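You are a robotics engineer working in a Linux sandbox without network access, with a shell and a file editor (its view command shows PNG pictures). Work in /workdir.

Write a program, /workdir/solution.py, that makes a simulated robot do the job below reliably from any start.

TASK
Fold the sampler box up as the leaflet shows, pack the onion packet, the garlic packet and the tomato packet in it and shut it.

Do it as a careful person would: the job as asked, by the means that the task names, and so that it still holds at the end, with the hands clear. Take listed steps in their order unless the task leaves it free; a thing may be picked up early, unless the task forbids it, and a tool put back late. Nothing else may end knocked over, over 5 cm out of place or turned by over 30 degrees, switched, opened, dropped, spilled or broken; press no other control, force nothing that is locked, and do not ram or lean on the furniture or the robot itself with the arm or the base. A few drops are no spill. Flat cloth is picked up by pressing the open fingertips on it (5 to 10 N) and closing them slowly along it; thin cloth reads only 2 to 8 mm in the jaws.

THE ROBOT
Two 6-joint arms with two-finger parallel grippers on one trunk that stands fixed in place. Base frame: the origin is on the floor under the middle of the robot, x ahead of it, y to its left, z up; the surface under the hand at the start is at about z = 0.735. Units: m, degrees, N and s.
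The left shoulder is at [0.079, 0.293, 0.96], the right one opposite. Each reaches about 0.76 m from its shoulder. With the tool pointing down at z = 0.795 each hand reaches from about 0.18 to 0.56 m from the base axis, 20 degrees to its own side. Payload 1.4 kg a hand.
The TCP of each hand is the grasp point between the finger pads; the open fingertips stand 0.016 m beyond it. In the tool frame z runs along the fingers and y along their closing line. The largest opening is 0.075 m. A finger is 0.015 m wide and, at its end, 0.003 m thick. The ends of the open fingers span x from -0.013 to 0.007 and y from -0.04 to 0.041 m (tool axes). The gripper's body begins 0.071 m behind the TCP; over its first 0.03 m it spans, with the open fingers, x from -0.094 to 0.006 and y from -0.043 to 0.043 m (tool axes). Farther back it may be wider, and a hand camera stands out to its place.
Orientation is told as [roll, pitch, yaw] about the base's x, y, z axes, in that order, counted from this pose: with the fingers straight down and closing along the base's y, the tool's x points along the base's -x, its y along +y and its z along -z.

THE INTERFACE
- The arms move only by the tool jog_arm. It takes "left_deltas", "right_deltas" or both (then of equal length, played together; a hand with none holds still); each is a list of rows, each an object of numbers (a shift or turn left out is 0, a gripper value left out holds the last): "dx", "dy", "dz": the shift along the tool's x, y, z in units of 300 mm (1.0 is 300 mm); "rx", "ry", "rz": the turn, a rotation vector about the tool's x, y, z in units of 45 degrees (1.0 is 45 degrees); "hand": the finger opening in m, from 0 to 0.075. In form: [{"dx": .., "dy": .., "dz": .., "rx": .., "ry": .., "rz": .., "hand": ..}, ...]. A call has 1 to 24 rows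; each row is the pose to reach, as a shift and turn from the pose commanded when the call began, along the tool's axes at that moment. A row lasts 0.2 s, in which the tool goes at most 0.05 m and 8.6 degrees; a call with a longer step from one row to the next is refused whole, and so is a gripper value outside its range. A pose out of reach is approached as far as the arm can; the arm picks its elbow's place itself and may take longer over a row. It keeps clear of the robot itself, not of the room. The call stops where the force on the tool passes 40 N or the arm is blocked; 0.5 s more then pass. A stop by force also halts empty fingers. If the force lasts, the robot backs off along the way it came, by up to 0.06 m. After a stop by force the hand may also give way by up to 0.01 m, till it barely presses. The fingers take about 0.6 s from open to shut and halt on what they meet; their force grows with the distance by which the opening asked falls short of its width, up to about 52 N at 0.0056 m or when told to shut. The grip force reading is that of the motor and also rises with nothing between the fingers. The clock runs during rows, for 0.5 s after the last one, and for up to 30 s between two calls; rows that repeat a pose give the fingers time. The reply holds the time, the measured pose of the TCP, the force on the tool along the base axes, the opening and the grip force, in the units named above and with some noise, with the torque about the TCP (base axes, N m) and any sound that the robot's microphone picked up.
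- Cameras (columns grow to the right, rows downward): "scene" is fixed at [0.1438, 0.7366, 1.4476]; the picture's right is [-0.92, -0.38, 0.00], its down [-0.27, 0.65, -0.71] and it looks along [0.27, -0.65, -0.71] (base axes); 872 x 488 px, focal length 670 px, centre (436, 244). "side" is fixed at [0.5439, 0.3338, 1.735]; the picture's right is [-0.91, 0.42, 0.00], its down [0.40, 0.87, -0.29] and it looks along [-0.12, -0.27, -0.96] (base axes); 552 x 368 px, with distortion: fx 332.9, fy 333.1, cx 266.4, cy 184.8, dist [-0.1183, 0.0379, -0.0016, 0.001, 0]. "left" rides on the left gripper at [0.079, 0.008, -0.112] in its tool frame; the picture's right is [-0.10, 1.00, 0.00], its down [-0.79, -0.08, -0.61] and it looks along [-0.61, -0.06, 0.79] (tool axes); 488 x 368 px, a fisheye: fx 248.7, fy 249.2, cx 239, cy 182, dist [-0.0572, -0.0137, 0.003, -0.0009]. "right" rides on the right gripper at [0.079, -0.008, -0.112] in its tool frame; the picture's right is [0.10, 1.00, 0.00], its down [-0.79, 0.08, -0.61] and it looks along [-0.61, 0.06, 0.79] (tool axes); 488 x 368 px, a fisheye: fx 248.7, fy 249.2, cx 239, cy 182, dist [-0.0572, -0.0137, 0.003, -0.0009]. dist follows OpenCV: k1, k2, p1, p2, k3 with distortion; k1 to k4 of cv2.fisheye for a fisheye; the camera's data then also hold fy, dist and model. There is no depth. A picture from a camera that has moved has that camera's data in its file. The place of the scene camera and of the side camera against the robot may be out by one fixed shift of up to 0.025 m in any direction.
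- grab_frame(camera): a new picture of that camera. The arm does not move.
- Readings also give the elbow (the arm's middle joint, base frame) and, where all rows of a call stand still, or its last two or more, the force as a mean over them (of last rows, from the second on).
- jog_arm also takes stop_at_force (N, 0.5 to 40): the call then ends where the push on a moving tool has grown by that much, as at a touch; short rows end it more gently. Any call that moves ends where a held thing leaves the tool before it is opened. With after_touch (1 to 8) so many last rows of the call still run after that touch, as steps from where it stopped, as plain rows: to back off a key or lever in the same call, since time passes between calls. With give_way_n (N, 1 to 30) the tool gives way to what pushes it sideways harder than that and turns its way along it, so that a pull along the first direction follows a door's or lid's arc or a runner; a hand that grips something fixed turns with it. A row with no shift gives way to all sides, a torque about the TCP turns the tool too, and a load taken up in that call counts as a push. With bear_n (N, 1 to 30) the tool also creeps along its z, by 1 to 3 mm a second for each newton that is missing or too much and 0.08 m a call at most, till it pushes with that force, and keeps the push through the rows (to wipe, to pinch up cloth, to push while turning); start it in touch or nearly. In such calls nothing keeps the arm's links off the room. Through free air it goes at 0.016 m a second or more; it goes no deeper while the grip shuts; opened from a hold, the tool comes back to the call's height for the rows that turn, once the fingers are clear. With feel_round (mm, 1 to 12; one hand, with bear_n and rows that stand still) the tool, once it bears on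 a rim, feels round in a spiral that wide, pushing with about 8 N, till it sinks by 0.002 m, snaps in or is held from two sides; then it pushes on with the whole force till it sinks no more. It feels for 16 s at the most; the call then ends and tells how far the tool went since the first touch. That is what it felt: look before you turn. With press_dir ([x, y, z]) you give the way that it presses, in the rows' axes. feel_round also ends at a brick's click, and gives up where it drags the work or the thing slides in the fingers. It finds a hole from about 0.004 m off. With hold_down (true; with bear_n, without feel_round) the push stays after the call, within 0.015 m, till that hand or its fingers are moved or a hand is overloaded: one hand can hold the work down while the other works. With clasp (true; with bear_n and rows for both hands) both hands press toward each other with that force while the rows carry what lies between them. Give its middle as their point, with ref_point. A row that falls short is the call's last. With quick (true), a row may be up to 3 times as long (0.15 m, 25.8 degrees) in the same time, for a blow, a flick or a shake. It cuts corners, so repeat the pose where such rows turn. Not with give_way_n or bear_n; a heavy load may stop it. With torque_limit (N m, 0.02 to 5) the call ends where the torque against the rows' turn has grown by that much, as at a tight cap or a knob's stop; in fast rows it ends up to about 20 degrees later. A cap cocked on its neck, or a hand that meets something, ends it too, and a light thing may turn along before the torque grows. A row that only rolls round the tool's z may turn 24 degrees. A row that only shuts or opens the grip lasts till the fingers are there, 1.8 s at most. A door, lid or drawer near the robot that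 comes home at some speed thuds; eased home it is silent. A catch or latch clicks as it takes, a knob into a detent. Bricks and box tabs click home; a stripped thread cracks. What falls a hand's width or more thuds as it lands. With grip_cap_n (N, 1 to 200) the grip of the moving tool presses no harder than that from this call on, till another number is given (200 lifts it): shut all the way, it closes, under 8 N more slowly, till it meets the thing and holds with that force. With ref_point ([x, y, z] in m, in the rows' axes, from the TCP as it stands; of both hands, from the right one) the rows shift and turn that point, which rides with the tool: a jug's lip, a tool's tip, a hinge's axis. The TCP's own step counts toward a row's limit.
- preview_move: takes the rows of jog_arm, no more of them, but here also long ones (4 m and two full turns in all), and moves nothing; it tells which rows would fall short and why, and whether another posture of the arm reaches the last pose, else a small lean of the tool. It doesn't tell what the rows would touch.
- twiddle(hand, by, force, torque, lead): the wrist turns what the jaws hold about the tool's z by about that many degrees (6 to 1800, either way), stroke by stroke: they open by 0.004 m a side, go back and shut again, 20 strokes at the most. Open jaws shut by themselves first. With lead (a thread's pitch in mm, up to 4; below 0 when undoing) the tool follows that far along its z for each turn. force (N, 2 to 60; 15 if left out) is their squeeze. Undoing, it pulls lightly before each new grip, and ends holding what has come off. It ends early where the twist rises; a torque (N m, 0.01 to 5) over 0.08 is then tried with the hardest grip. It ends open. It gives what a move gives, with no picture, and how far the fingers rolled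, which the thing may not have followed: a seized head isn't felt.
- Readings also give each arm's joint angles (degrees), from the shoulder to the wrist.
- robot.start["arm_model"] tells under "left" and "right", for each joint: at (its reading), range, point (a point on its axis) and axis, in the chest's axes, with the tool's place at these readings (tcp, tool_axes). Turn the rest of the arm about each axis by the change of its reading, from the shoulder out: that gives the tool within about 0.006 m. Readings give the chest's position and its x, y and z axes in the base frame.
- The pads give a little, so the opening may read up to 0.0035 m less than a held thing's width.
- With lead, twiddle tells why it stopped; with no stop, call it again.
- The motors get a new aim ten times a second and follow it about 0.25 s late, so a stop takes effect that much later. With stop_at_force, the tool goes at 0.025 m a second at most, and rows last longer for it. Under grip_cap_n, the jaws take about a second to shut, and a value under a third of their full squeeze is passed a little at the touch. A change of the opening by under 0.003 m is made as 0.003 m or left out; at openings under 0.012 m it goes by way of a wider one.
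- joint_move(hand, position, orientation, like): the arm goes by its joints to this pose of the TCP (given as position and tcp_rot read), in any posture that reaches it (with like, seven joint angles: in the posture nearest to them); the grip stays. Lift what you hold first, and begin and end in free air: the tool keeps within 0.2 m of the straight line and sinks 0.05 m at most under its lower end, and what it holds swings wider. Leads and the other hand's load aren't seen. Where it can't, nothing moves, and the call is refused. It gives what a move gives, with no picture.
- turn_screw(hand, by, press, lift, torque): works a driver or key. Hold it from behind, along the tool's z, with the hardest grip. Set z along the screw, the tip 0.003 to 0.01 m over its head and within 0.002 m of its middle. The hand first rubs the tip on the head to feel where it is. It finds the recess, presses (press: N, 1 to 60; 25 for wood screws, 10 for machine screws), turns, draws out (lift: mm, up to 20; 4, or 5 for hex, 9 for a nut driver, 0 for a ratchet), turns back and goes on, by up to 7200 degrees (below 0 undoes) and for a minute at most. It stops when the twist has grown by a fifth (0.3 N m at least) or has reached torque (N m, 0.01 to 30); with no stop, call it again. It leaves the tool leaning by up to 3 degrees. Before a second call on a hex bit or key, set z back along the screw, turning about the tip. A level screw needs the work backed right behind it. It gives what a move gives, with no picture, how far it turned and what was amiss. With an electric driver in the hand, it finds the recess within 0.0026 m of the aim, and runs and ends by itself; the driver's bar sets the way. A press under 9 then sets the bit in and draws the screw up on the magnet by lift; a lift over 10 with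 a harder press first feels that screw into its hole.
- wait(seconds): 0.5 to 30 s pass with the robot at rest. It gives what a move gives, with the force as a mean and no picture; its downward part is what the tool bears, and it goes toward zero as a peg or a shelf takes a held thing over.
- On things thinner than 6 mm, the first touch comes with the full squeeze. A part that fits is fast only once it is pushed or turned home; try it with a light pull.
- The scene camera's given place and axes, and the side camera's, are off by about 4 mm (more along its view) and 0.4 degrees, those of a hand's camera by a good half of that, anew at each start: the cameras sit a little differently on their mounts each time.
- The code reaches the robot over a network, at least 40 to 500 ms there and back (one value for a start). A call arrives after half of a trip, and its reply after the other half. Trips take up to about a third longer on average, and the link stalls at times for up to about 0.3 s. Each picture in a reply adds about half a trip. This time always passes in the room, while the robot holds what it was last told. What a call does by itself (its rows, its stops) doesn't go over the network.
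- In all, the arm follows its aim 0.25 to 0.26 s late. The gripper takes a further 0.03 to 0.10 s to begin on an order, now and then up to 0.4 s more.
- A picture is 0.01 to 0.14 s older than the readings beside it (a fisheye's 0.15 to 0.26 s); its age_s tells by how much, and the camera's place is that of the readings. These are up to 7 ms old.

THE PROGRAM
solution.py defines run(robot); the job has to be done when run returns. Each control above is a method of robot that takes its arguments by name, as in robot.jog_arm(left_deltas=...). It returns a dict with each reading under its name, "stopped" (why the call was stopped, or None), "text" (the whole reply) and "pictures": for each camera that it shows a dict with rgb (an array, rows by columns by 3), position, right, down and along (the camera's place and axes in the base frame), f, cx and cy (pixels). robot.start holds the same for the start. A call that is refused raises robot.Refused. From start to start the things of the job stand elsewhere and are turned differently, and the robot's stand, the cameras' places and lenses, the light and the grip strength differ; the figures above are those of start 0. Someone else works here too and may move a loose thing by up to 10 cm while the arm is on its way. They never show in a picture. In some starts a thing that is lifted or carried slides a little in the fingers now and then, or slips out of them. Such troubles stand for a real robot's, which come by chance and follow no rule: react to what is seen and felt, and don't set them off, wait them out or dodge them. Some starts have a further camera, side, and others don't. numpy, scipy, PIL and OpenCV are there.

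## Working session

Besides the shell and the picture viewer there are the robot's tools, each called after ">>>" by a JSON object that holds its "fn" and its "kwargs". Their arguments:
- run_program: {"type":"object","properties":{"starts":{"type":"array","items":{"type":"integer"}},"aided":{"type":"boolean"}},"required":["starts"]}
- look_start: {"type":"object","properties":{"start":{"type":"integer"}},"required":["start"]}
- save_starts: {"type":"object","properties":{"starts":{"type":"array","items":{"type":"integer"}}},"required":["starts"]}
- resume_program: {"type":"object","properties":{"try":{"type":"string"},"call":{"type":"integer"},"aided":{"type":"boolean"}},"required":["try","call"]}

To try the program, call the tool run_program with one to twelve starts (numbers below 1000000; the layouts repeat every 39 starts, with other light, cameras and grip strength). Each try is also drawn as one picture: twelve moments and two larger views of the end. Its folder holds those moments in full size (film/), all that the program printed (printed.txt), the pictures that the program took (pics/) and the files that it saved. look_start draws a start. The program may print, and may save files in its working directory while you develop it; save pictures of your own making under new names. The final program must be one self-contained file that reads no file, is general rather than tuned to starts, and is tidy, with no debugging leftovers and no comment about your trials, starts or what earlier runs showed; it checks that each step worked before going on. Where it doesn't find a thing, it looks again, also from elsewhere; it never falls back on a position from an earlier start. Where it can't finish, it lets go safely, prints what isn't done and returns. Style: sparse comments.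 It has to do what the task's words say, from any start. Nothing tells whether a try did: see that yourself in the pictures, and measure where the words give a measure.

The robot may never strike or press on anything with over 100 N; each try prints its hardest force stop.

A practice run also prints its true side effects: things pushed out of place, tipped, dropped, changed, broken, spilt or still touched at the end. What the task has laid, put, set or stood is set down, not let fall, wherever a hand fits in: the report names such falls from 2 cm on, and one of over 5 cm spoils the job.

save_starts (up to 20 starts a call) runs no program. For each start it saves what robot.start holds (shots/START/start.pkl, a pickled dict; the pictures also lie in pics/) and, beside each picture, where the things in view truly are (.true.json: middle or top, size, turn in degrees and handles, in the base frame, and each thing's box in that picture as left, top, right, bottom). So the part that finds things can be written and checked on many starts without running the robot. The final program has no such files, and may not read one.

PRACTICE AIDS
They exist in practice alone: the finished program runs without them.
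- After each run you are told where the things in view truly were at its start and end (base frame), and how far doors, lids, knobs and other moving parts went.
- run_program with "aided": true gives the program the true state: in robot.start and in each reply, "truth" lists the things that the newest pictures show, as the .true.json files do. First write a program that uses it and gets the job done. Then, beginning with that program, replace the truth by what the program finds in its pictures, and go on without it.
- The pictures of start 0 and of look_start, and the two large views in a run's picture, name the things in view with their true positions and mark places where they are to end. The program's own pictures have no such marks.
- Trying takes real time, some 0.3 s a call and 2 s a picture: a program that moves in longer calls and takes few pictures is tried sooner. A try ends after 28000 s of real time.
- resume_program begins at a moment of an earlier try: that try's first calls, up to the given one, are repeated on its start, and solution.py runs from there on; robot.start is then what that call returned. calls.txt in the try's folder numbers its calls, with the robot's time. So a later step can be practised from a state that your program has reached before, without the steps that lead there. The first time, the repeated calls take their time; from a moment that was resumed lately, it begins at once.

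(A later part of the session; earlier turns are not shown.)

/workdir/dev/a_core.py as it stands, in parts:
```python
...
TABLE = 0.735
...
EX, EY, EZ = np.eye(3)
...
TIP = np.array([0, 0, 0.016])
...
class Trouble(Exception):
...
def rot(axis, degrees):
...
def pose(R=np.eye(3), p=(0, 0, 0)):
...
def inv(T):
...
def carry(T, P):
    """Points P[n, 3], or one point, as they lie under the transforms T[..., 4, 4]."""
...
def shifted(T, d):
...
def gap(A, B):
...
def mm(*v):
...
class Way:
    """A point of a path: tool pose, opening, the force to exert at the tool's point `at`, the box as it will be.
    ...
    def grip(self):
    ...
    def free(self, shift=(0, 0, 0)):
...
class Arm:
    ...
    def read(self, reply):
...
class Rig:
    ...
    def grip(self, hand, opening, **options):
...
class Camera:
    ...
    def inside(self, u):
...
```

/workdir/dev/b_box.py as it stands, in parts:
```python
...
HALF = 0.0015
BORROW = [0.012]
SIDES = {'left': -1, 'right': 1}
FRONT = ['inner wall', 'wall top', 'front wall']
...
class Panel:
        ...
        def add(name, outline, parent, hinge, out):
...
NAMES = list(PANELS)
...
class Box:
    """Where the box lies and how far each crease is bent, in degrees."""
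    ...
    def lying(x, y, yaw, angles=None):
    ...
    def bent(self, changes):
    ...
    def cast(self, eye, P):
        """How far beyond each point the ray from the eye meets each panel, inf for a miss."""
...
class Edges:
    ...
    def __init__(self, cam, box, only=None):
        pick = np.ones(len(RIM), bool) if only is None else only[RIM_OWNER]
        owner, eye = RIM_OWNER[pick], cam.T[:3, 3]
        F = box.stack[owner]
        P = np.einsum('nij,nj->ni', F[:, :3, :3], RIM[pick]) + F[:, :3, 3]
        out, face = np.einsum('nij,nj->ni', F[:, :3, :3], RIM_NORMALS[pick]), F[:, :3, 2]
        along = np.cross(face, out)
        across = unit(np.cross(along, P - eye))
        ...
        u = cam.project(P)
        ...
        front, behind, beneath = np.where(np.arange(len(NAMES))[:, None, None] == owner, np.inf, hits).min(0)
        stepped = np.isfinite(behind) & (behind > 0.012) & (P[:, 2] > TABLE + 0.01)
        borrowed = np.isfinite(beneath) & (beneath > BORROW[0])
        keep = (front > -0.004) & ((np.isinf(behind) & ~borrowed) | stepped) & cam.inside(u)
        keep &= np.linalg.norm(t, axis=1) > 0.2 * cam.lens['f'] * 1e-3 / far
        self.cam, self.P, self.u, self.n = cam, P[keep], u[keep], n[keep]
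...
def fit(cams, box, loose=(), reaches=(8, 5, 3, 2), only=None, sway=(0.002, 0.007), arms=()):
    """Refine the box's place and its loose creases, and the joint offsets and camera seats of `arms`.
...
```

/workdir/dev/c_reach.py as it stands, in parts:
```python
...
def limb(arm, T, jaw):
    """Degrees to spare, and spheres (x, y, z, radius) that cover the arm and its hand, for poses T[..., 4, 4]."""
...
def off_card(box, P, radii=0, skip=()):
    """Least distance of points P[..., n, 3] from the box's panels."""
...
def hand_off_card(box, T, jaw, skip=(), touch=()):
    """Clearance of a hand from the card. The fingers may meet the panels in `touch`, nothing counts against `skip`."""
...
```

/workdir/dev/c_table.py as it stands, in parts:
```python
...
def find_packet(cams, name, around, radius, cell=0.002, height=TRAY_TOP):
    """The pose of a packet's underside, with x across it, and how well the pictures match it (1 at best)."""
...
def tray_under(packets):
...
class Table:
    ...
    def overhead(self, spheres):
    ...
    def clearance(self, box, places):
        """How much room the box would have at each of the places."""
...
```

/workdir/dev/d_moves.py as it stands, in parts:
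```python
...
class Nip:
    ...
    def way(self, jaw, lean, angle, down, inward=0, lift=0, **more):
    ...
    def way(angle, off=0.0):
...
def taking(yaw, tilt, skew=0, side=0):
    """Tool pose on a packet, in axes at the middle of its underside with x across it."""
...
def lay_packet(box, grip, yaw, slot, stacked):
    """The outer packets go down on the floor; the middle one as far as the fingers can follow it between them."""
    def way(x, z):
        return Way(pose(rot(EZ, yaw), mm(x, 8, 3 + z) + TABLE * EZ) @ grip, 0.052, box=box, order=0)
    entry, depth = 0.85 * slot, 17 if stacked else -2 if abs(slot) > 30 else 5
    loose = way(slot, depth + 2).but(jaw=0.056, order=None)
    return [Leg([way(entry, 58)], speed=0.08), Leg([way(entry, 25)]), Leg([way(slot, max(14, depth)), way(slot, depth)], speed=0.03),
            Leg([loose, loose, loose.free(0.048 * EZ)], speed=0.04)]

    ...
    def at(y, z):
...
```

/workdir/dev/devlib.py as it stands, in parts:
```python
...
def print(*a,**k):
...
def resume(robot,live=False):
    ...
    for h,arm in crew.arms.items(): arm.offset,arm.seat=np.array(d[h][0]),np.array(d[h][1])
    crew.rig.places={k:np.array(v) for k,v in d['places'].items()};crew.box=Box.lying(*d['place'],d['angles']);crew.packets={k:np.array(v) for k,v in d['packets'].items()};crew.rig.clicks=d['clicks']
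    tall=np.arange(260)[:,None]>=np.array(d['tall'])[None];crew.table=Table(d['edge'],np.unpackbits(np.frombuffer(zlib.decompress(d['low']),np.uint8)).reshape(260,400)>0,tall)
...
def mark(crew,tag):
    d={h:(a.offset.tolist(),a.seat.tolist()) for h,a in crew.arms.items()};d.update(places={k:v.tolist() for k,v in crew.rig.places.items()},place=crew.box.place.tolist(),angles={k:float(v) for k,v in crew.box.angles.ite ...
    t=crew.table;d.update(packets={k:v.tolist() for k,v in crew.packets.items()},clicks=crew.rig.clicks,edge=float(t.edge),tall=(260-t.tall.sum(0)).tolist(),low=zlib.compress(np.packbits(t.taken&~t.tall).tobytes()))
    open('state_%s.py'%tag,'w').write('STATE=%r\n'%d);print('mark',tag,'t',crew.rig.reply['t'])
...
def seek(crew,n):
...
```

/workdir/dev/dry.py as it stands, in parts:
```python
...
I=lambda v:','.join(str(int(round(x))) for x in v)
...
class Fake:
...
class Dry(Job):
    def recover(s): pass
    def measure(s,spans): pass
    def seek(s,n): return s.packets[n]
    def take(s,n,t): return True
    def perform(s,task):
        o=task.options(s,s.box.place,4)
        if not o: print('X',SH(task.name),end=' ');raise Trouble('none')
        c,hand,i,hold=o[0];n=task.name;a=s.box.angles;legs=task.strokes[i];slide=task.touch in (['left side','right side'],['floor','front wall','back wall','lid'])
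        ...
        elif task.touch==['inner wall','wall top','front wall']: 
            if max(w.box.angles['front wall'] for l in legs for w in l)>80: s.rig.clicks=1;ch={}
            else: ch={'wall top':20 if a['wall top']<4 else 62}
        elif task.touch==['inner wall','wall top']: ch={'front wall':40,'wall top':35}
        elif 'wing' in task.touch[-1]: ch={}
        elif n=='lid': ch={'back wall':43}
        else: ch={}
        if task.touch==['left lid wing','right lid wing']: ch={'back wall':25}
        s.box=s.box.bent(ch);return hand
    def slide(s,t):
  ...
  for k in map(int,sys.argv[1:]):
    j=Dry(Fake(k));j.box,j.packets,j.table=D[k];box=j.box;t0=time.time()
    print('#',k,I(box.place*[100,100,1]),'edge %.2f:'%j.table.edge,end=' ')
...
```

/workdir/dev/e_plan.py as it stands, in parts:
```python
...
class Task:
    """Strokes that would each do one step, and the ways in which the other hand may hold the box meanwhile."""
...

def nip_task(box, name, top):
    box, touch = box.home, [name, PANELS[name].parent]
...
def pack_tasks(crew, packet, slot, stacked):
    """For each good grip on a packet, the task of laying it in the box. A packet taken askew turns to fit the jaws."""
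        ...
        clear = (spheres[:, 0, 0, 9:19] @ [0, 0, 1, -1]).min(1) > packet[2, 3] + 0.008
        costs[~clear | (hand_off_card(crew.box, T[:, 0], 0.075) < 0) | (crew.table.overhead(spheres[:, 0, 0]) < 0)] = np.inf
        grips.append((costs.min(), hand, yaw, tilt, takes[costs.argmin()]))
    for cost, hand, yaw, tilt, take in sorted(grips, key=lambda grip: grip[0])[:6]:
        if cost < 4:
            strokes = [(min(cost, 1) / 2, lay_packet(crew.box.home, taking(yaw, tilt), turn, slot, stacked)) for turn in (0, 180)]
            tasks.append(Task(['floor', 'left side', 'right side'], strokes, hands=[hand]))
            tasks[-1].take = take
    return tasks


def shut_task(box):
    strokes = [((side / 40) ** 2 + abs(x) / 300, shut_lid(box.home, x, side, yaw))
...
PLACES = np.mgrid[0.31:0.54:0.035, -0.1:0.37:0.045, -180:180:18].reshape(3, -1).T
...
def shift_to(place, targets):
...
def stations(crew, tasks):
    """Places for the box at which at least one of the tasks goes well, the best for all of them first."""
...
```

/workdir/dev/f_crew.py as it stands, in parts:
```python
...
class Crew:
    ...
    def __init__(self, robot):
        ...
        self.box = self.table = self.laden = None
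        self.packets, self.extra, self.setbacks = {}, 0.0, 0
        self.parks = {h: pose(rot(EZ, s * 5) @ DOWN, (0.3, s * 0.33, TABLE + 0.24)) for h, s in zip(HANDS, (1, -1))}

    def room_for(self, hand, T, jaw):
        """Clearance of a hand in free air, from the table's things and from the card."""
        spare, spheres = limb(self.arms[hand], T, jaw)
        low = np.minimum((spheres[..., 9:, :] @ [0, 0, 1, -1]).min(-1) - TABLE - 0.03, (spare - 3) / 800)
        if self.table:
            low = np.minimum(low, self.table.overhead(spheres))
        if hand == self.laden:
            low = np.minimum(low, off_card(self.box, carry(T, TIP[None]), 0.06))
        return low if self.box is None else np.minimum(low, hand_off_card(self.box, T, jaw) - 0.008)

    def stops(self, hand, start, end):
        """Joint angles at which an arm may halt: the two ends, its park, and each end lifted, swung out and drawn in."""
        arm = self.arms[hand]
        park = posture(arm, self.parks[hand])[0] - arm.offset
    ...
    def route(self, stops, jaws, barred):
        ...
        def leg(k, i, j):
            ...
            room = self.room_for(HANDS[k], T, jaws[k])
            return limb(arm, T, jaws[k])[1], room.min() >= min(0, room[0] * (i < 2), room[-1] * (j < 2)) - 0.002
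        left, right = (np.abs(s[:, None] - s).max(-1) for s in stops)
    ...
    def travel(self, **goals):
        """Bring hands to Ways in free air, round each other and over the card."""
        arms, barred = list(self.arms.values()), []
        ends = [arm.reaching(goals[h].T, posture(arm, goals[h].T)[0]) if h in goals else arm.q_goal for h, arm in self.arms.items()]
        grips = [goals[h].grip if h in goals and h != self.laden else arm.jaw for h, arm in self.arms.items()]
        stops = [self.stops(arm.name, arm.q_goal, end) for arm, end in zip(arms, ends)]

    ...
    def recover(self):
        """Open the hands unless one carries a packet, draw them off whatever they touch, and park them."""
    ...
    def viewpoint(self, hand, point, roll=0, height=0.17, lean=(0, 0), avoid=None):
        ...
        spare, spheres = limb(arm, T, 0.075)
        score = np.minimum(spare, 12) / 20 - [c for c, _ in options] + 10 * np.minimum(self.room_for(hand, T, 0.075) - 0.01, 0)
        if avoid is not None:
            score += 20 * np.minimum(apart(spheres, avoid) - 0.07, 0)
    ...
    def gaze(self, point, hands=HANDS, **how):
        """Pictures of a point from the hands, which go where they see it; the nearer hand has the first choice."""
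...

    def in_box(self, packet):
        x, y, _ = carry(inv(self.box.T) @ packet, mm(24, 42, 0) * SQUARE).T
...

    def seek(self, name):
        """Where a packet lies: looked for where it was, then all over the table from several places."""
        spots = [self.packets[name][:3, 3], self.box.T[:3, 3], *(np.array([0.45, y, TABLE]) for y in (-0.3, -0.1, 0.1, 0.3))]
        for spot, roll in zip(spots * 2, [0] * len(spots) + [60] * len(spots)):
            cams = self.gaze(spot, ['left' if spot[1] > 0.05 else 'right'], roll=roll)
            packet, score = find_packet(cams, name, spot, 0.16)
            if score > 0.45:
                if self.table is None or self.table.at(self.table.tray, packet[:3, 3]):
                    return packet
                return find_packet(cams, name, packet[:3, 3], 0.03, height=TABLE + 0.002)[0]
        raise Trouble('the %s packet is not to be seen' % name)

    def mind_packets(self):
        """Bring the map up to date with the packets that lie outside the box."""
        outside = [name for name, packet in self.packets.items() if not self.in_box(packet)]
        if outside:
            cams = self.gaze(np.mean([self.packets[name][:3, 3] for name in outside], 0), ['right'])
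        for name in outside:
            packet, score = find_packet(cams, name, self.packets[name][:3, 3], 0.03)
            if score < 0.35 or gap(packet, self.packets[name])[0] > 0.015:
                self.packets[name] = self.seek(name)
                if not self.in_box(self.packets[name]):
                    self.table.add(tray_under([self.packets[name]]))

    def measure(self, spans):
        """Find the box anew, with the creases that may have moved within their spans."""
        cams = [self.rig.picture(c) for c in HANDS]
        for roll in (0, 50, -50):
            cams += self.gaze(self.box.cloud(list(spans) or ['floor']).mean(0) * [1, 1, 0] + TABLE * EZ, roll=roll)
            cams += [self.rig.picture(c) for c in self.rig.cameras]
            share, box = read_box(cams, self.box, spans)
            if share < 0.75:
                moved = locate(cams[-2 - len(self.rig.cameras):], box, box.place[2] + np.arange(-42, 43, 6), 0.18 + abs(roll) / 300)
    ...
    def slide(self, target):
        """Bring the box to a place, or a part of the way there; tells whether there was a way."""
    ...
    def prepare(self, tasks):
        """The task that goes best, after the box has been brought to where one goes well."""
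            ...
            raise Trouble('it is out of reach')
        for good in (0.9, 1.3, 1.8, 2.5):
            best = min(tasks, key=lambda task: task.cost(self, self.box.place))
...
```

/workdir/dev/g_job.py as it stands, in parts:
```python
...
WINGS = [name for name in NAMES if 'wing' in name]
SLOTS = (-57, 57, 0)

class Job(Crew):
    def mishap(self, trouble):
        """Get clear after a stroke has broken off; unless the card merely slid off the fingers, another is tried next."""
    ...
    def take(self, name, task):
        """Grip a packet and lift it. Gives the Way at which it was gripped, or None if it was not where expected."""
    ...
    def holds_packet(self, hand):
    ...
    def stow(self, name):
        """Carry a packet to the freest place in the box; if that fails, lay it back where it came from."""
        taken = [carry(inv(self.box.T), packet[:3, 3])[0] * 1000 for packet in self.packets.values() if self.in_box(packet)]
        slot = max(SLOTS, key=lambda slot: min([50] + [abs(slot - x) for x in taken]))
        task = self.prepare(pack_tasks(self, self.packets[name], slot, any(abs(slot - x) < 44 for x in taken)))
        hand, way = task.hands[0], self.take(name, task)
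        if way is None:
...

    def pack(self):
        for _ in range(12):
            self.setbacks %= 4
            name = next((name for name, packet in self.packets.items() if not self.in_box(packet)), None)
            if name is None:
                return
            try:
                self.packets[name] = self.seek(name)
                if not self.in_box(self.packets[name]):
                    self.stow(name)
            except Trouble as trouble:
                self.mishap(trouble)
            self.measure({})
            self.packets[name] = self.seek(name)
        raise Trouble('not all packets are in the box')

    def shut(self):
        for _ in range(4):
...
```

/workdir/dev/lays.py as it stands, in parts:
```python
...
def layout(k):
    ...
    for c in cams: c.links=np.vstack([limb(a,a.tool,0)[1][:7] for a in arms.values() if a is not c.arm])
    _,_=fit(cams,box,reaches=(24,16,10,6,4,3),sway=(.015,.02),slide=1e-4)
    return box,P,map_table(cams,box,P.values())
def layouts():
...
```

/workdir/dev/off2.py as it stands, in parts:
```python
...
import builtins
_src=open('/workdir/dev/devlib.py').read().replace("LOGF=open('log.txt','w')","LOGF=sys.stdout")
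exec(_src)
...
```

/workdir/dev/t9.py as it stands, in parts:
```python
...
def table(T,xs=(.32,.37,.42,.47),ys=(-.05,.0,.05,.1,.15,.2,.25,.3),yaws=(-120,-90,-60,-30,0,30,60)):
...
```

```bash
cd /workdir/dev; python3 - <<'E'
def sub(f,a,b):
    s=open(f).read();assert s.count(a)==1,(f,a,s.count(a));open(f,'w').write(s.replace(a,b))
sub('b_box.py',"BORROW = [0.012]\n","")
sub('b_box.py',"""        stepped = np.isfinite(behind) & (behind > 0.012) & (P[:, 2] > TABLE + 0.01)
        borrowed = np.isfinite(beneath) & (beneath > BORROW[0])
        keep = (front > -0.004) & ((np.isinf(behind) & ~borrowed) | stepped) & cam.inside(u)
""","""        stepped, borrowed = (np.isfinite(depth) & (depth > 0.012) for depth in (behind, beneath))
        keep = (front > -0.004) & cam.inside(u) & np.where(np.isinf(behind), ~borrowed, stepped & (P[:, 2] > TABLE + 0.01))
""")
open('c_reach.py','a').write('''

def arm_off_card(box, T, jaw, spheres):
    return np.minimum(hand_off_card(box, T, jaw), off_card(box, spheres[..., 4:9, :3], spheres[..., 4:9, 3]))
''')
s=open('f_crew.py').read()
sub('f_crew.py',s[s.index("    def room_for("):s.index("    def stops(")],'''    def room_for(self, hand, T, jaw):
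        """Clearances of a hand in free air: from the table, its joints' limits, tall things, the card, and its load's from the card."""
        spare, spheres = limb(self.arms[hand], T, jaw)
        rooms = [(spheres[..., 9:, :] @ [0, 0, 1, -1]).min(-1) - TABLE - 0.03, (spare - 3) / 800]
        if self.table:
            rooms.append(self.table.overhead(spheres))
        if self.box:
            rooms.append(arm_off_card(self.box, T, jaw, spheres) - 0.008)
        if hand == self.laden:
            rooms.append(off_card(self.box, carry(T, TIP[None]), 0.06))
        return np.stack(rooms, -1)

''')
sub('f_crew.py','''Clearances of a hand in free air: from the table, its joints' limits, tall things, the card, and its load's from the card.''','''Clearances of an arm in free air: from the table, its joints' limits, tall things and the card, and that of its load.''')
sub('f_crew.py',"room.min() >= min(0, room[0] * (i < 2), room[-1] * (j < 2)) - 0.002","(room > np.minimum(0, np.minimum(room[0] * (i < 2), room[-1] * (j < 2))) - 0.002).all()")
sub('f_crew.py',"""        arms, barred = list(self.arms.values()), []
""","""        arms, barred = list(self.arms.values()), []
        if self.box and any(hand_off_card(self.box, way.T, way.jaw) < -0.001 for way in goals.values()):
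            raise Trouble('the box is in the way')
""")
sub('f_crew.py',"""        score = np.minimum(spare, 12) / 20 - [c for c, _ in options] + 10 * np.minimum(self.room_for(hand, T, 0.075) - 0.01, 0)
""","""        room = self.room_for(hand, T, 0.075).min(-1)
        score = np.minimum(spare, 12) / 20 - [c for c, _ in options] + 10 * np.minimum(room - 0.01, 0) - (room < 0)
""")
sub('e_plan.py',"""def nip_task(""",'''class Packing(Task):
    """Laying a packet in the box, which has to stand clear of the hand that fetches it at the pose `take`."""

    def __init__(self, strokes, hand, packet, take):
        super().__init__(['floor', 'left side', 'right side'], strokes, hands=[hand])
        self.take, self.fetching = take, shifted(packet @ take, np.outer([0, 0.04, 0.08], EZ))

    def options(self, crew, place, limit=2.5):
        spheres = limb(crew.arms[self.hands[0]], self.fetching, 0.075)[1]
        clear = arm_off_card(Box.lying(*place, crew.box.angles), self.fetching, 0.075, spheres).min() > 0.015
        return super().options(crew, place, limit) if clear else []


def nip_task(''')
sub('e_plan.py',"costs[~clear | (hand_off_card(crew.box, T[:, 0], 0.075) < 0) | (crew","costs[~clear | (crew")
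sub('e_plan.py',"""            tasks.append(Task(['floor', 'left side', 'right side'], strokes, hands=[hand]))
            tasks[-1].take = take
""","""            tasks.append(Packing(strokes, hand, packet, take))
""")
sub('d_moves.py',"""        return Way(pose(rot(EZ, yaw), mm(x, 8, 3 + z) + TABLE * EZ) @ grip, 0.052, box=box, order=0)
    entry, depth = 0.85 * slot, 17 if stacked else -2 if abs(slot) > 30 else 5""","""        return Way(pose(rot(EY, -slot / 7) @ rot(EZ, yaw), mm(x, 8, 3 + z) + TABLE * EZ) @ grip, 0.052, box=box, order=0)
    entry, depth = 0.85 * slot, 17 if stacked else 1 if abs(slot) > 30 else 5""")
sub('d_moves.py',"[loose, loose, loose.free(0.048 * EZ)]","[loose, loose, loose.free(mm(-slot / 12, 0, 48))]")
sub('g_job.py',"SLOTS = (-57, 57, 0)","SLOTS = (-60, 60, 0)")
s=open('dry.py').read()
s=s.replace("    def take(s,n,t): return True\n","    def take(s,n,t): return True\n    def mind_packets(s): pass\n    def travel(s,**k): pass\n")
s=s.replace("s.rig.clicks=1;ch={}","s.rig.clicks=1;ch={'front wall':89}").replace("elif n=='lid': ch={'back wall':43}","elif n=='lid': ch={'back wall':43}\n        elif n=='xx': pass")
s=s.replace("        s.box=s.box.bent(ch);return hand","        s.box=s.box.bent(ch);s.done=task.touch==['lid','lid flap','back wall'];return hand")
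s=s.replace("    def measure(s,spans): pass","    done=False\n    def measure(s,spans):\n        if s.done: s.box=s.box.bent({'back wall':88,'lid':92})")
s=s.replace("    def recover(s): pass","    def recover(s): print('!',sys.exc_info()[1],end=' ')\n    def holds_packet(s,h): return False")
s=s.replace("j=Dry(Fake(k));","j=Dry(Fake(k));j.rig.rest=lambda s:0;")
open('dry.py','w').write(s)
s=open('lays.py').read().replace("_,_=fit(cams,box,reaches=(24,16,10,6,4,3),sway=(.015,.02),slide=1e-4)","fit(cams,box,reaches=(24,16,10,6,4,3),sway=(.015,.02))");open('lays.py','w').write(s)
E
export OMP_NUM_THREADS=1 OPENBLAS_NUM_THREADS=1
(timeout 570 python3 dry.py 27 28 3 37 19 22 7 9 10 13 > d1.txt 2>&1 & timeout 570 python3 dry.py 21 23 1 5 6 8 11 12 15 16 17 18 > d2.txt 2>&1; wait); cat d1.txt d2.txt | cut -c1-420
```

```text
# 27 40,27,-97 edge 0.25: ~(34,30,-180) LBEl0.9 ~(42,17,-54) ~(34,17,0) IWr0.9 ~(38,17,-36) IWr1.1 ~(34,17,0) IWr0.9 ~(38,17,-36) IWr1.1 ~(34,17,0) IWr0.9 ~(38,17,-36) IWr1.1 ~(34,17,0) IWr0.9 ~(38,17,-36) IWr1.1 FAIL the front wall will not stay up 23s
# 28 46,8,-81 edge 0.31: ~(42,8,-90) ~(42,8,-126) ~(45,12,-126) ~(45,12,-144) IWl0.9 ~(45,8,-162) FAIL the front wall will not stay up 16s
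# 3 48,-7,-36 edge 0.30: ~(42,-1,0) FAIL the front wall will not stay up 14s
# 37 44,33,16 edge 0.30: ~(46,34,17) ~(42,35,18) ~(42,17,0) ~(42,8,-18) FAIL the front wall will not stay up 18s
# 19 45,10,-7 edge 0.31: drag(48,13,-7) ~(42,12,18) ~(42,4,-18) FAIL the front wall will not stay up 14s
# 22 52,22,-37 edge 0.35: drag(49,37,-37) ~(48,35,-72) ~(45,35,-180) ~(45,22,-72) ~(48,26,-18) LFEl1.0 ~(45,17,-90) ~(45,17,-108) IWl1.5 IWl1.5 IWl1.5 IWl1.5 IWl1.5 IWl1.5 IWl1.5 IWl1.5 FAIL the front wall will not stay up 27s
# 7 42,8,-94 edge 0.23: ~(42,12,-126) ~(38,12,-108) ~(38,12,-162) FAIL the front wall will not stay up 17s
# 9 37,16,-31 edge 0.22: RBEl0.9 ~(38,22,0) ~(34,12,0) FAIL the front wall will not stay up 15s
# 10 53,25,38 edge 0.23: ~(48,22,54) ~(38,17,-18) RFEr0.9 ~(38,12,-18) FAIL the front wall will not stay up 22s
# 13 42,9,21 edge 0.26: ~(38,8,0) FAIL the front wall will not stay up 13s
# 21 43,13,-107 edge 0.25: ~(38,17,-180) ~(45,30,162) ~(42,17,-90) ~(42,4,-36) FAIL the front wall will not stay up 23s
# 23 53,24,-45 edge 0.25: ~(48,30,-54) ~(38,30,-162) ~(38,12,-54) ~(38,17,-18) IWr0.9 ~(34,17,0) IWr0.9 ~(38,17,-18) IWr0.9 ~(34,17,0) IWr0.9 ~(38,17,-18) IWr0.9 ~(34,17,0) IWr0.9 ~(38,17,-18) IWr0.9 ~(34,17,0) IWr0.9 FAIL the front wall will not stay up 24s
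# 1 35,19,-11 edge 0.15: ~(42,26,-18) ~(38,26,0) ~(34,12,-18) FAIL the front wall will not stay up 13s
# 5 34,18,-21 edge 0.13: ~(36,22,-10) LSl1.3 ~(31,12,0) ~(34,12,0) FAIL the front wall will not stay up 14s
# 6 41,23,-56 edge 0.23: ~(38,35,-162) ~(34,12,-54) ~(34,17,-18) FAIL the front wall will not stay up 19s
# 8 35,18,-35 edge 0.21: ~(38,22,-36) ~(38,22,0) ~(42,26,-18) ~(38,17,-18) ~(34,17,-18) FAIL the front wall will not stay up 18s
# 11 38,14,-5 edge 0.21: ~(34,12,-36) ~(38,12,-54) ~(38,12,-18) FAIL the front wall will not stay up 17s
# 12 36,22,-102 edge 0.18: ~(42,26,-162) ~(45,4,-144) FAIL the front wall will not stay up 18s
# 15 46,7,-36 edge 0.15: ~(42,8,-54) ~(34,-1,-72) ~(38,-1,-72) ~(42,4,-36) FAIL the front wall will not stay up 16s
# 16 36,20,-120 edge 0.24: ~(34,30,-180) LBEl0.9 ~(34,12,-54) ~(38,12,-18) FAIL the front wall will not stay up 18s
# 17 40,13,-8 edge 0.15: ~(31,17,-18) ~(34,17,-18) FAIL the front wall will not stay up 15s
# 18 33,18,-108 edge 0.23: ~(34,22,-126) ~(42,26,-162) ~(34,22,-126) IWl1.2 ~(42,26,-162) ~(34,30,-180) IWl1.6 ~(42,26,-162) ~(34,30,-180) IWl1.6 ~(42,26,-162) ~(34,30,-180) IWl1.6 ~(42,26,-162) ~(34,30,-180) IWl1.6 ~(42,26,-162) ~(34,30,-180) IWl1.6 ~(42,26,-162) ~(34,30,-180) IWl1.6 ~(42,26,-162) ~(34,30,-180) IWl1.6 ~(42,26,-162) ~(34,30,-180) IWl1.6 FAIL the front wall will not stay up 25s
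```

```bash
cd /workdir/dev; python3 - <<'E'
def sub(f,a,b):
    s=open(f).read();assert s.count(a)==1,(f,a,s.count(a));open(f,'w').write(s.replace(a,b))
sub('dry.py',"        elif task.touch==['inner wall','wall top']:","        elif task.touch==FRONT+['floor']: ch={'front wall':89}\n        elif task.touch==['inner wall','wall top']:")
s=open('f_crew.py').read()
sub('f_crew.py',s[s.index("        for good in (0.9, 1.3"):],'''
        def cost(place):
            return min(task.cost(self, place) for task in tasks)
        for good in (0.9, 1.3, 1.8, 2.5):
            now = cost(self.box.place)
            if now < good:
                break
            targets = [place for place in stations(self, tasks)[:12] if cost(place) < now - 0.15]
            if targets and good == 0.9:
                self.mind_packets()
            if not any(self.slide(place) for place in targets if np.abs(shift_to(self.box.place, place) * [1, 1, 0.003]).max() > 0.012):
                break
        return min(tasks, key=lambda task: task.cost(self, self.box.place))
''')
E
export OMP_NUM_THREADS=1 OPENBLAS_NUM_THREADS=1
(timeout 570 python3 dry.py 27 28 3 37 19 22 7 9 10 13 > d1.txt 2>&1 & timeout 570 python3 dry.py 21 23 1 5 6 8 11 12 15 16 17 18 > d2.txt 2>&1; wait); cat d1.txt d2.txt | cut -c1-420
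```

```text
# 27 40,27,-97 edge 0.25: ~(34,30,-180) LBEl0.9 ~(42,17,-54) ~(34,17,0) IWr0.9 ~(38,17,-36) ~(38,17,-18) ~(38,17,18) ~(42,26,-18) X F ! none X F ! none X F ! none X F ! none X F ! none X F ! none X F ! none X F ! none X F ! none X F ! none X F ! none FAIL not all packets are in the box 81s
# 28 46,8,-81 edge 0.31: ~(42,8,-90) ~(42,8,-126) ~(45,12,-126) ~(45,12,-144) IWl0.9 ~(45,8,-162) ~(42,8,-162) ~(42,8,162) ~(52,8,162) ~(45,8,-144) ~(45,8,-180) ~(45,4,-108) ~(45,4,-162) 25s
# 3 48,-7,-36 edge 0.30: ~(42,-1,0) ~(42,-1,-18) ~(52,-10,18) ~(45,-6,-36) ~(45,-6,0) 19s
# 37 44,33,16 edge 0.30: ~(46,34,17) ~(42,35,18) ~(42,17,0) ~(42,8,-18) ~(42,8,36) ~(52,26,90) ~(45,12,72) ~(42,12,36) ~(42,12,-18) 29s
# 19 45,10,-7 edge 0.31: drag(48,13,-7) ~(42,12,18) ~(42,4,-18) ~(42,-1,18) ~(52,4,90) ~(48,4,90) ~(48,4,126) ~(47,8,72) ~(45,4,18) 24s
# 22 52,22,-37 edge 0.35: drag(49,37,-37) ~(48,35,-72) ~(45,35,-180) ~(45,22,-72) ~(48,26,-18) LFEl1.0 ~(45,17,-90) ~(45,17,-108) IWl1.5 ~(45,35,-180) LLWl0.9 LLWl0.9 ~(48,35,-162) ~(52,35,54) ~(45,17,72) LLWl1.0 ~(45,12,0) Ll0.9 30s
# 7 42,8,-94 edge 0.23: ~(42,12,-126) ~(38,12,-108) ~(38,12,-162) ~(34,22,-162) ~(34,17,-126) ~(34,17,-162) ~(38,4,-126) ~(34,-6,-72) ~(38,26,-72) ~(35,9,-18) ~(38,8,-54) ~(38,8,-18) 60s
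# 9 37,16,-31 edge 0.22: RBEl0.9 ~(38,22,0) ~(34,12,0) ~(34,12,-18) ~(34,8,36) ~(45,26,36) ~(42,30,0) ~(34,35,18) ~(31,30,0) ~(42,12,-36) ~(38,12,-72) ~(37,11,-30) ~(34,8,36) ~(45,30,36) FAIL not all packets are in the box 44s
# 10 53,25,38 edge 0.23: ~(48,22,54) ~(38,17,-18) RFEr0.9 ~(38,12,-18) ~(34,4,36) 27s
# 13 42,9,21 edge 0.26: ~(38,8,0) ~(38,8,-18) ~(38,22,-36) ~(38,12,-36) ~(38,4,0) 17s
# 21 43,13,-107 edge 0.25: ~(38,17,-180) ~(45,30,162) ~(42,17,-90) ~(42,4,-36) ~(38,4,-54) ~(38,12,-18) ~(34,-1,0) 34s
# 23 53,24,-45 edge 0.25: ~(48,30,-54) ~(38,30,-162) ~(38,12,-54) ~(38,17,-18) IWr0.9 ~(38,17,-36) ~(38,17,-18) ~(38,12,18) 26s
# 1 35,19,-11 edge 0.15: ~(42,26,-18) ~(38,26,0) ~(34,12,-18) 18s
# 5 34,18,-21 edge 0.13: ~(36,22,-10) LSl1.3 ~(31,12,0) ~(34,12,0) ~(34,12,-18) 18s
# 6 41,23,-56 edge 0.23: ~(38,35,-162) ~(34,12,-54) ~(34,17,-18) ~(38,12,18) ~(34,8,36) 26s
# 8 35,18,-35 edge 0.21: ~(38,22,-36) ~(38,22,0) ~(42,26,-18) ~(38,17,-18) IWr0.9 ~(34,17,-18) ~(38,12,18) ~(34,16,-45) ~(31,12,-108) ~(34,35,-90) ~(34,26,-162) 31s
# 11 38,14,-5 edge 0.21: ~(34,12,-36) ~(38,12,-54) ~(38,12,-18) 19s
# 12 36,22,-102 edge 0.18: ~(42,26,-162) ~(45,4,-144) ~(31,22,-126) LFl0.9 ~(34,17,-144) ~(45,-6,-72) ~(31,17,-90) ~(34,17,-18) ~(34,17,0) 36s
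# 15 46,7,-36 edge 0.15: ~(42,8,-54) ~(34,-1,-72) ~(38,-1,-72) ~(42,4,-36) ~(38,4,-54) ~(31,8,-54) ~(31,8,0) 20s
# 16 36,20,-120 edge 0.24: ~(34,30,-180) LBEl0.9 ~(34,12,-54) ~(38,12,-18) ~(34,8,-18) ~(42,26,-18) ~(38,8,36) ~(34,8,90) ~(38,30,0) ~(34,26,0) 45s
# 17 40,13,-8 edge 0.15: ~(31,17,-18) ~(34,17,-18) ~(34,8,0) 19s
# 18 33,18,-108 edge 0.23: ~(34,22,-126) ~(42,26,-162) ~(34,22,-126) IWl1.2 ~(42,26,-162) IWl1.6 ~(38,30,-180) ~(34,17,-126) ~(34,26,-162) ~(34,8,36) 25s
```

```bash
cd /workdir/dev; cat > t21.py <<'E'
from dry import *
D=layouts()
for k in map(int,sys.argv[1:]):
    j=Dry(Fake(k));box,j.packets,j.table=D[k]
    j.box=box.bent({**dict.fromkeys(NAMES[1:],90),'back wall':43,'lid':1,'lid flap':60})
    for (n,p),slot in zip(j.packets.items(),SLOTS):
        ts=pack_tasks(j,p,slot,False)
        print(k,n,I(p[:3,3]*1000),round(np.degrees(np.arctan2(p[1,0],p[0,0]))),len(ts))
        for t in ts:
            P=PLACES[j.table.clearance(j.box,PLACES)>.022][::2];c=np.array([t.cost(j,q) for q in P])
            print('   ',t.hands,'z',I(t.take[:3,2]*100),'x',I(t.take[:3,0]*100),'strokes',len(t.strokes),t.costs.round(2),'ok',(c<.9).sum(),(c<1.8).sum(),len(P),I(P[c.argmin()]*[100,100,1]))
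E
python3 t21.py 27 9
```

```text
27 onion 522,-3,741 -138 6
    ['left'] z 0,47,-88 x 0,-88,-47 strokes 1 [0.2] ok 89 89 194 34,30,-108
    ['left'] z 0,64,-77 x 0,-77,-64 strokes 1 [0.3] ok 70 71 194 38,26,-54
    ['right'] z -18,21,-96 x -17,96,24 strokes 0 [] ok 0 0 194 34,12,0
    ['left'] z 0,74,-67 x 0,-67,-74 strokes 1 [0.5] ok 62 64 194 38,30,-126
    ['right'] z -10,46,-88 x -18,86,47 strokes 0 [] ok 0 0 194 34,12,0
    ['right'] z -14,-3,-99 x -21,98,0 strokes 2 [0.5 0.5] ok 0 0 194 34,12,0
27 garlic 460,-65,741 -135 6
    ['right'] z 0,0,-100 x 0,-100,0 strokes 2 [0.1 0. ] ok 0 0 194 34,12,0
    ['right'] z 0,0,-100 x 0,100,0 strokes 2 [0.  0.1] ok 0 0 194 34,12,0
    ['right'] z 0,24,-97 x 0,-97,-24 strokes 2 [0. 0.] ok 0 0 194 34,12,0
    ['right'] z 0,24,-97 x 0,97,24 strokes 0 [] ok 0 0 194 34,12,0
    ['right'] z -5,-24,-97 x 20,95,-24 strokes 2 [0.1 0.1] ok 0 0 194 34,12,0
    ['right'] z -5,-24,-97 x -20,-95,24 strokes 0 [] ok 0 0 194 34,12,0
27 tomato 398,-127,741 -132 6
    ['right'] z 0,0,-100 x 0,-100,0 strokes 2 [0. 0.] ok 0 0 194 34,12,0
    ['right'] z 0,24,-97 x 0,-97,-24 strokes 2 [0. 0.] ok 0 0 194 34,12,0
    ['right'] z 0,-24,-97 x 0,-97,24 strokes 2 [0.  0.1] ok 0 0 194 34,12,0
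    ['right'] z 0,24,-97 x 0,97,24 strokes 2 [0.1 0.1] ok 0 0 194 34,12,0
    ['right'] z 0,0,-100 x 21,98,0 strokes 2 [0.1 0.1] ok 0 0 194 34,12,0
    ['right'] z -5,-24,-97 x 20,95,-24 strokes 2 [0.1 0.1] ok 0 0 194 34,12,0
9 onion 348,-134,741 17 6
    ['right'] z 0,0,-100 x 0,-100,0 strokes 2 [0.1 0. ] ok 1 1 184 34,8,36
    ['right'] z 0,0,-100 x 0,100,0 strokes 2 [0.  0.1] ok 1 1 184 34,8,36
    ['right'] z 0,24,-97 x 0,97,24 strokes 0 [] ok 0 0 184 31,8,-72
    ['right'] z 0,24,-97 x 0,-97,-24 strokes 2 [0. 0.] ok 9 9 184 34,8,0
    ['right'] z 0,-24,-97 x 0,-97,24 strokes 0 [] ok 0 0 184 31,8,-72
    ['right'] z 5,-24,-97 x -20,95,-24 strokes 2 [0.1 0.1] ok 9 9 184 34,8,0
9 garlic 431,-104,741 20 6
    ['right'] z 0,0,-100 x 0,100,0 strokes 2 [0.  0.1] ok 2 2 184 34,8,36
    ['right'] z 0,0,-100 x 0,-100,0 strokes 2 [0.1 0. ] ok 2 2 184 34,8,36
    ['right'] z 0,24,-97 x 0,97,24 strokes 0 [] ok 0 0 184 31,8,-72
    ['right'] z 0,24,-97 x 0,-97,-24 strokes 2 [0. 0.] ok 7 7 184 31,8,-72
    ['right'] z 0,-24,-97 x 0,-97,24 strokes 0 [] ok 0 0 184 31,8,-72
    ['right'] z 0,-24,-97 x 0,97,-24 strokes 2 [0.1 0.1] ok 7 7 184 31,8,-72
9 tomato 514,-74,741 23 6
    ['right'] z 5,24,-97 x 20,95,24 strokes 2 [0.1 0.1] ok 4 4 184 34,8,36
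    ['right'] z 0,0,-100 x 21,98,0 strokes 2 [0.2 0.2] ok 1 1 184 34,8,36
    ['right'] z 14,0,-99 x 0,-100,0 strokes 2 [0.2 0.2] ok 2 2 184 34,8,36
    ['right'] z 10,46,-88 x 18,86,47 strokes 0 [] ok 0 0 184 31,8,-72
    ['right'] z 14,24,-96 x 3,-97,-24 strokes 2 [0.3 0.3] ok 7 7 184 34,8,0
    ['right'] z 14,-24,-96 x 3,97,-24 strokes 2 [0.3 0.3] ok 5 5 184 34,8,0
```

```bash
cd /workdir/dev; cat > ed.py <<'E'
def sub(f,a,b):
    s=open(f).read();assert s.count(a)==1,(f,a,s.count(a));open(f,'w').write(s.replace(a,b))
def between(f,a,b,new):
    s=open(f).read();i=s.index(a);j=s.index(b,i) if b else len(s);open(f,'w').write(s[:i]+new+s[j:])
E
python3 - <<'E'
from ed import *
between('e_plan.py',"    for cost, hand, yaw, tilt, take in sorted(grips","def shut_task",'''    for cost, hand, yaw, tilt, take in sorted(grips, key=lambda grip: grip[0]):
        if cost < 4 and sum(task.hands == [hand] for task in tasks) < 4:
            strokes = [(min(cost, 1) / 2, lay_packet(crew.box.home, taking(yaw, tilt), turn, slot, stacked)) for turn in (0, 180)]
            task = Packing(strokes, hand, packet, take)
            tasks += [task] if task.strokes else []
    return tasks


''')
sub('f_crew.py',"self.packets, self.extra, self.setbacks = {}, 0.0, 0","self.packets, self.packed, self.extra, self.setbacks = {}, {}, 0.0, 0")
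between('f_crew.py',"    def in_box(self","    def measure(",'''    def seek(self, name):
        """Where a packet lies: looked for where it was, then all over the table from several places."""
        spots = [self.packets[name][:3, 3], self.box.T[:3, 3], *(np.array([0.45, y, TABLE]) for y in (-0.3, -0.1, 0.1, 0.3))]
        for spot, roll in zip(spots * 2, [0] * len(spots) + [60] * len(spots)):
            cams = self.gaze(spot, ['left' if spot[1] > 0.05 else 'right'], roll=roll)
            packet, score = find_packet(cams, name, spot, 0.16)
            if score > 0.45:
                if self.table is None or self.table.at(self.table.tray, packet[:3, 3]):
                    return packet
                return find_packet(cams, name, packet[:3, 3], 0.03, height=TABLE + 0.002)[0]
        raise Trouble('the %s packet is not to be seen' % name)

    def track(self, name):
        """Find a packet, and note how far along the box it lies or else where it is on the table."""
        packet = self.packets[name] = self.seek(name)
        x, y, _ = carry(inv(self.box.T), packet[:3, 3])
        if abs(x) < 0.082 and abs(y - 0.003) < 0.042:
            self.packed[name] = 1000 * x
            del self.packets[name]
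        elif self.box.cast(packet[:3, 3] + EZ, packet[None, :3, 3]).min() == np.inf:
            self.table.add(tray_under([packet]))

    def mind_packets(self):
        """Bring the map up to date with the packets that lie outside the box."""
        if self.packets:
            cams = self.gaze(np.mean([packet[:3, 3] for packet in self.packets.values()], 0), ['right'])
        for name, known in list(self.packets.items()):
            packet, score = find_packet(cams, name, known[:3, 3], 0.03)
            if score < 0.35 or gap(packet, known)[0] > 0.015:
                self.track(name)

''')
sub('g_job.py',"""        taken = [carry(inv(self.box.T), packet[:3, 3])[0] * 1000 for packet in self.packets.values() if self.in_box(packet)]
        slot = max(SLOTS, key=lambda slot: min([50] + [abs(slot - x) for x in taken]))
        task = self.prepare(pack_tasks(self, self.packets[name], slot, any(abs(slot - x) < 44 for x in taken)))
""","""        taken = self.packed.values()
        slot = max(SLOTS, key=lambda slot: min([50] + [abs(slot - x) for x in taken]))
        task = self.prepare(pack_tasks(self, self.packets[name], slot, any(abs(slot - x) < 44 for x in taken)))
""")
between('g_job.py',"    def pack(self):","    def shut(",'''    def pack(self):
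        for _ in range(12):
            self.setbacks %= 4
            name = next(iter(self.packets))
            self.track(name)
            if name in self.packets:
                try:
                    self.stow(name)
                except Trouble as trouble:
                    self.mishap(trouble)
                self.measure({})
                self.track(name)
            if not self.packets:
                return
        raise Trouble('not all packets are in the box')

''')
sub('dry.py',"    def seek(s,n): return s.packets[n]\n","    def seek(s,n): return s.packets[n]\n")
sub('devlib.py',"crew.rig.clicks=d['clicks']","crew.rig.clicks=d['clicks'];crew.packed=d.get('packed',{})")
sub('devlib.py',"clicks=crew.rig.clicks,","clicks=crew.rig.clicks,packed={k:float(v) for k,v in crew.packed.items()},")
E
export OMP_NUM_THREADS=1 OPENBLAS_NUM_THREADS=1
(timeout 570 python3 dry.py 27 9 7 20 24 25 29 30 31  > d1.txt 2>&1 & timeout 570 python3 dry.py 8 16 32 33 34 35 36 38 > d2.txt 2>&1; wait); cat d1.txt d2.txt | cut -c1-420; python3 tl.py ../runs/074_start4 1395 1407 B | cut -c1-150
```

```text
# 27 40,27,-97 edge 0.25: ~(34,30,-180) LBEl0.9 ~(42,17,-54) ~(34,17,0) IWr0.9 ~(38,17,-36) ~(38,17,-18) ~(38,17,18) ~(42,26,-18) ~(38,22,0) 31s
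# 9 37,16,-31 edge 0.22: RBEl0.9 ~(38,22,0) ~(34,12,0) ~(34,12,-18) ~(34,8,36) 24s
# 7 42,8,-94 edge 0.23: ~(42,12,-126) ~(38,12,-108) ~(38,12,-162) ~(34,22,-162) ~(34,17,-126) ~(34,17,-162) ~(34,8,-144) 23s
# 20 34,11,-12 edge 0.15: ~(34,8,-36) ~(42,12,-36) ~(42,12,-18) RLWl0.9 RLWl0.9 ~(38,12,0) ~(38,12,-18) 21s
# 24 38,17,-109 edge 0.26: LBEl0.9 ~(38,17,-162) ~(38,8,-54) ~(38,8,-36) ~(38,17,-18) ~(38,12,18) 24s
# 25 42,27,-69 edge 0.15: ~(38,35,-162) ~(34,17,-54) ~(34,17,0) IWr0.9 ~(34,17,-18) ~(38,12,18) 26s
# 29 38,18,-88 edge 0.21: ~(38,35,-162) ~(34,17,-54) ~(38,17,-18) IWr0.9 ~(38,17,-36) ~(38,17,-18) ~(38,12,18) 23s
# 30 37,9,-61 edge 0.13: ~(38,12,-18) ~(34,8,36) 27s
# 31 49,28,-39 edge 0.25: ~(42,26,-36) ~(38,17,-18) RFEr0.9 ~(38,12,-18) 22s
# 8 35,18,-35 edge 0.21: ~(38,22,-36) ~(38,22,0) ~(42,26,-18) ~(38,17,-18) IWr0.9 ~(34,17,-18) ~(38,12,18) ~(34,12,36) 24s
# 16 36,20,-120 edge 0.24: ~(34,30,-180) LBEl0.9 ~(34,12,-54) ~(38,12,-18) Fl0.9 21s
# 32 50,8,73 edge 0.22: ~(45,4,36) ~(34,4,18) ~(38,-1,0) 21s
# 33 38,18,-82 edge 0.15: ~(38,35,-162) ~(42,22,-54) ~(34,17,0) IWr0.9 ~(34,17,-18) ~(31,12,0) 25s
# 34 29,23,-74 edge 0.17: ~(38,35,-180) ~(42,17,-90) ~(34,17,0) IWr0.9 ~(34,17,-18) ~(38,12,18) 29s
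# 35 43,6,-46 edge 0.21: ~(38,8,-18) ~(38,8,0) 19s
# 36 36,-2,-74 edge 0.20: ~(42,4,-36) ~(38,4,-54) ~(31,8,-54) ~(31,8,0) 21s
# 38 39,21,-68 edge 0.21: ~(42,26,-162) ~(38,12,-108) ~(38,12,-36) ~(34,12,-18) 26s
1395.8 393,100,736 -17 0 B40 | l -155,195,225 j74.9 g0 e2,2,1 F6,2,1 | r 216,-270,80 j74.6 g0 e15,3,-9 F6,3,-1
1397.7 393,100,736 -17 0 B40 | l -154,195,225 j74.9 g0 e2,2,1 F5,1,2 | r 218,-274,43 j74.6 g0 e16,2,-7 F0,1,2
1399.2 393,100,736 -17 0 B40 | l -155,195,225 j74.9 g0 e1,2,1 F6,1,2 | r 221,-278,26 j74.6 g0 e19,-2,7 F-1,-1,8
1405.1 393,100,736 -17 0 B40 | l -155,195,225 j74.9 g0 e1,2,1 F4,1,1 | r 217,-272,25 j0.0 g3 e15,4,6 F-5,-2,6
1406.2 393,100,736 -17 0 B40 | l -155,195,225 j74.9 g0 e1,2,1 F5,0,2 | r 218,-272,25 j0.0 g3 e15,4,6 F-5,-1,7
```

```bash
cd /workdir/dev; cat > t22.py <<'E'
import pickle,sys,numpy as np
np.set_printoptions(precision=1,suppress=True,linewidth=200)
s,LOG,C=pickle.load(open(sys.argv[1]+'/log.pkl','rb'))[:3]
h=sys.argv[4]
for e in LOG:
    if float(sys.argv[2])<=e['r']['t']<=float(sys.argv[3]):
        a=e['arms'][h];print(e['r']['t'],np.degrees(a['q']),'q-goal',np.degrees(a['q']-a['qg']),'cmd-goal',np.degrees(a['qc']-a['qg']),a['way'],(a['tool']-a['goal'])[:3,3]*1e3)
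E
python3 t22.py ../runs/074_start4 1385 1440 right
```

```text
1388.7 [ -4.1   4.7 101.9  71.2  92.6  -0.7] q-goal [ 2.   2.  -0.8 -2.6  3.   0.2] cmd-goal [-0.3 -1.1 -1.1  0.7  0.6 -0.6] [-1. -1. -1.  1.  1. -1.] [15.  -1.1 -6.6]
1392.3 [11.5 38.5 68.7 59.1 92.3  0.7] q-goal [ 0.7  3.2 -4.  -0.1  2.7 -0.2] cmd-goal [ 0.3  1.  -1.1 -0.8  0.6  0.7] [ 1.  1. -1. -1.  1.  1.] [15.8 -0.  -5.5]
1395.8 [  6.5  38.4  87.7  36.5  68.8 -52.9] q-goal [ 0.6  3.4 -3.8  0.   2.3 -0.4] cmd-goal [-0.3 -1.   0.7 -0.7 -0.6 -0.6] [-1.  -0.9  1.  -1.  -1.  -1. ] [14.8 -0.7 -9. ]
1397.7 [  6.1  41.8  91.2  29.1  69.4 -51.5] q-goal [ 0.5  3.3 -4.5  1.1  2.4 -0.7] cmd-goal [-0.3  1.   0.7 -0.8  0.6  0.6] [-1.  1.  1. -1.  1.  1.] [15.5 -1.8 -6.3]
1399.2 [  5.2  43.4  93.1  24.6  68.8 -50.8] q-goal [-0.4  1.2 -4.2  1.9  1.8 -0.1] cmd-goal [-0.8 -0.1  1.8 -1.8 -0.5  1.4] [-1.  1.  1. -1.  1.  1.] [17.1 -7.   6.8]
1405.1 [  5.1  43.5  93.6  23.8  66.4 -49.8] q-goal [-0.5  1.3 -3.7  1.1 -0.6  0.9] cmd-goal [-0.8 -0.1  1.8 -1.8 -0.5  1.4] [-1.  1.  1. -1.  1.  1.] [15.2 -0.5  5.6]
1406.2 [  5.1  43.5  93.7  23.8  66.4 -49.8] q-goal [-0.5  1.3 -3.6  1.  -0.6  1. ] cmd-goal [-0.8 -0.1  1.8 -1.8 -0.5  1.4] [-1.  1.  1. -1.  1.  1.] [15.3 -0.5  5.6]
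1407.8 [  3.9  41.9  88.3  30.5  67.3 -51.4] q-goal [-0.1  3.9 -4.7  0.3  1.2 -0.5] cmd-goal [-0.8 -1.  -1.1  0.7 -0.6 -0.3] [-1.  -1.  -1.   1.  -1.  -0.4] [18.5 -3.5 -8.3]
1409.5 [  2.9  41.   82.2  37.3  67.8 -53.3] q-goal [-0.   3.7 -4.5  0.1  0.9 -0.8] cmd-goal [-0.8 -1.  -1.1  0.7 -0.5 -0.6] [-1. -1. -1.  1.  1. -1.] [18.  -2.2 -7.2]
1411.1 [  2.2  40.9  75.2  44.3  68.4 -54.8] q-goal [ 0.3  3.8 -4.3  0.1  0.9 -0.5] cmd-goal [-0.8 -0.6 -1.1  0.7 -0.5 -0.6] [-1.  -0.5 -1.   1.   1.  -1. ] [16.1 -0.1 -9.1]
1414.8 [ -4.3   5.  101.3  71.5  91.7   0.2] q-goal [ 1.9  2.3 -1.5 -2.2  2.1  1.1] cmd-goal [-0.3 -1.1  0.7  0.7  0.6  0.7] [-1. -1.  1.  1.  1.  1.] [16.7  1.3 -5.5]
1419.7 [ 50.2  11.5 112.4  44.5  91.9   0.3] q-goal [-0.8  4.1 -0.3 -2.4  2.2 -0.6] cmd-goal [ 0.3  1.   0.7 -0.7  0.6  0.7] [ 1.  1.  1. -1.  1.  1.] [ 13.2  -1.7 -19.1]
1424.3 [11.4 38.9 67.9 59.4 92.5  0.8] q-goal [ 0.6  3.7 -4.7  0.2  2.8 -0.1] cmd-goal [-0.3  1.  -1.1  0.7  0.6  0.6] [-1.  1. -1.  1.  1.  1.] [18.  -0.8 -5.5]
1426.1 [11.3 39.1 67.5 59.8 92.5  0.8] q-goal [ 0.8  3.5 -4.5  0.3  2.9 -0.1] cmd-goal [-0.3  1.  -1.1  0.7  0.6  0.7] [-1.  1. -1.  1.  1.  1.] [16.4  0.3 -4.8]
1429.6 [  6.   38.9  87.3  36.2  69.1 -51.2] q-goal [ 0.5  4.  -4.3  0.5  2.1 -0.3] cmd-goal [-0.3 -1.   0.7 -0.7 -0.6 -0.6] [-1. -1.  1. -1. -1. -1.] [ 14.7  -0.8 -10.8]
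1431.5 [  6.2  43.1  89.3  29.6  69.  -51.4] q-goal [ 0.4  3.6 -4.7  1.   1.9 -0.9] cmd-goal [ 0.3  1.   0.7 -0.8 -0.1  0.6] [ 1.   1.   1.  -1.  -0.1  1. ] [15.9 -1.4 -7.6]
1433.0 [  6.   45.2  92.   24.   68.8 -50.4] q-goal [ 0.2  2.1 -3.6  0.6  1.7  0.1] cmd-goal [-0.1 -0.1  1.8 -1.7 -0.1  1.6] [ 1.   1.   1.  -1.  -0.1  1. ] [14.8 -2.2 -1.6]
1436.3 [  6.   45.1  92.1  23.7  68.7 -50.3] q-goal [ 0.2  2.1 -3.5  0.3  1.6  0.2] cmd-goal [-0.1 -0.1  1.8 -1.7 -0.1  1.6] [ 1.   1.   1.  -1.  -0.1  1. ] [15.4 -1.9 -1.6]
1437.4 [  6.   45.2  92.1  23.7  68.7 -50.3] q-goal [ 0.2  2.1 -3.5  0.3  1.6  0.2] cmd-goal [-0.1 -0.1  1.8 -1.7 -0.1  1.6] [ 1.   1.   1.  -1.  -0.1  1. ] [15.5 -1.9 -1.6]
1439.3 [  6.2  39.3  86.6  35.7  68.7 -50.2] q-goal [ 0.4  3.7 -4.  -0.2  1.6  0.3] cmd-goal [-0.1 -1.  -1.1  0.7 -0.1  1.6] [ 1.  -1.  -1.   1.  -0.1  1. ] [15.9 -0.3 -9.7]
```

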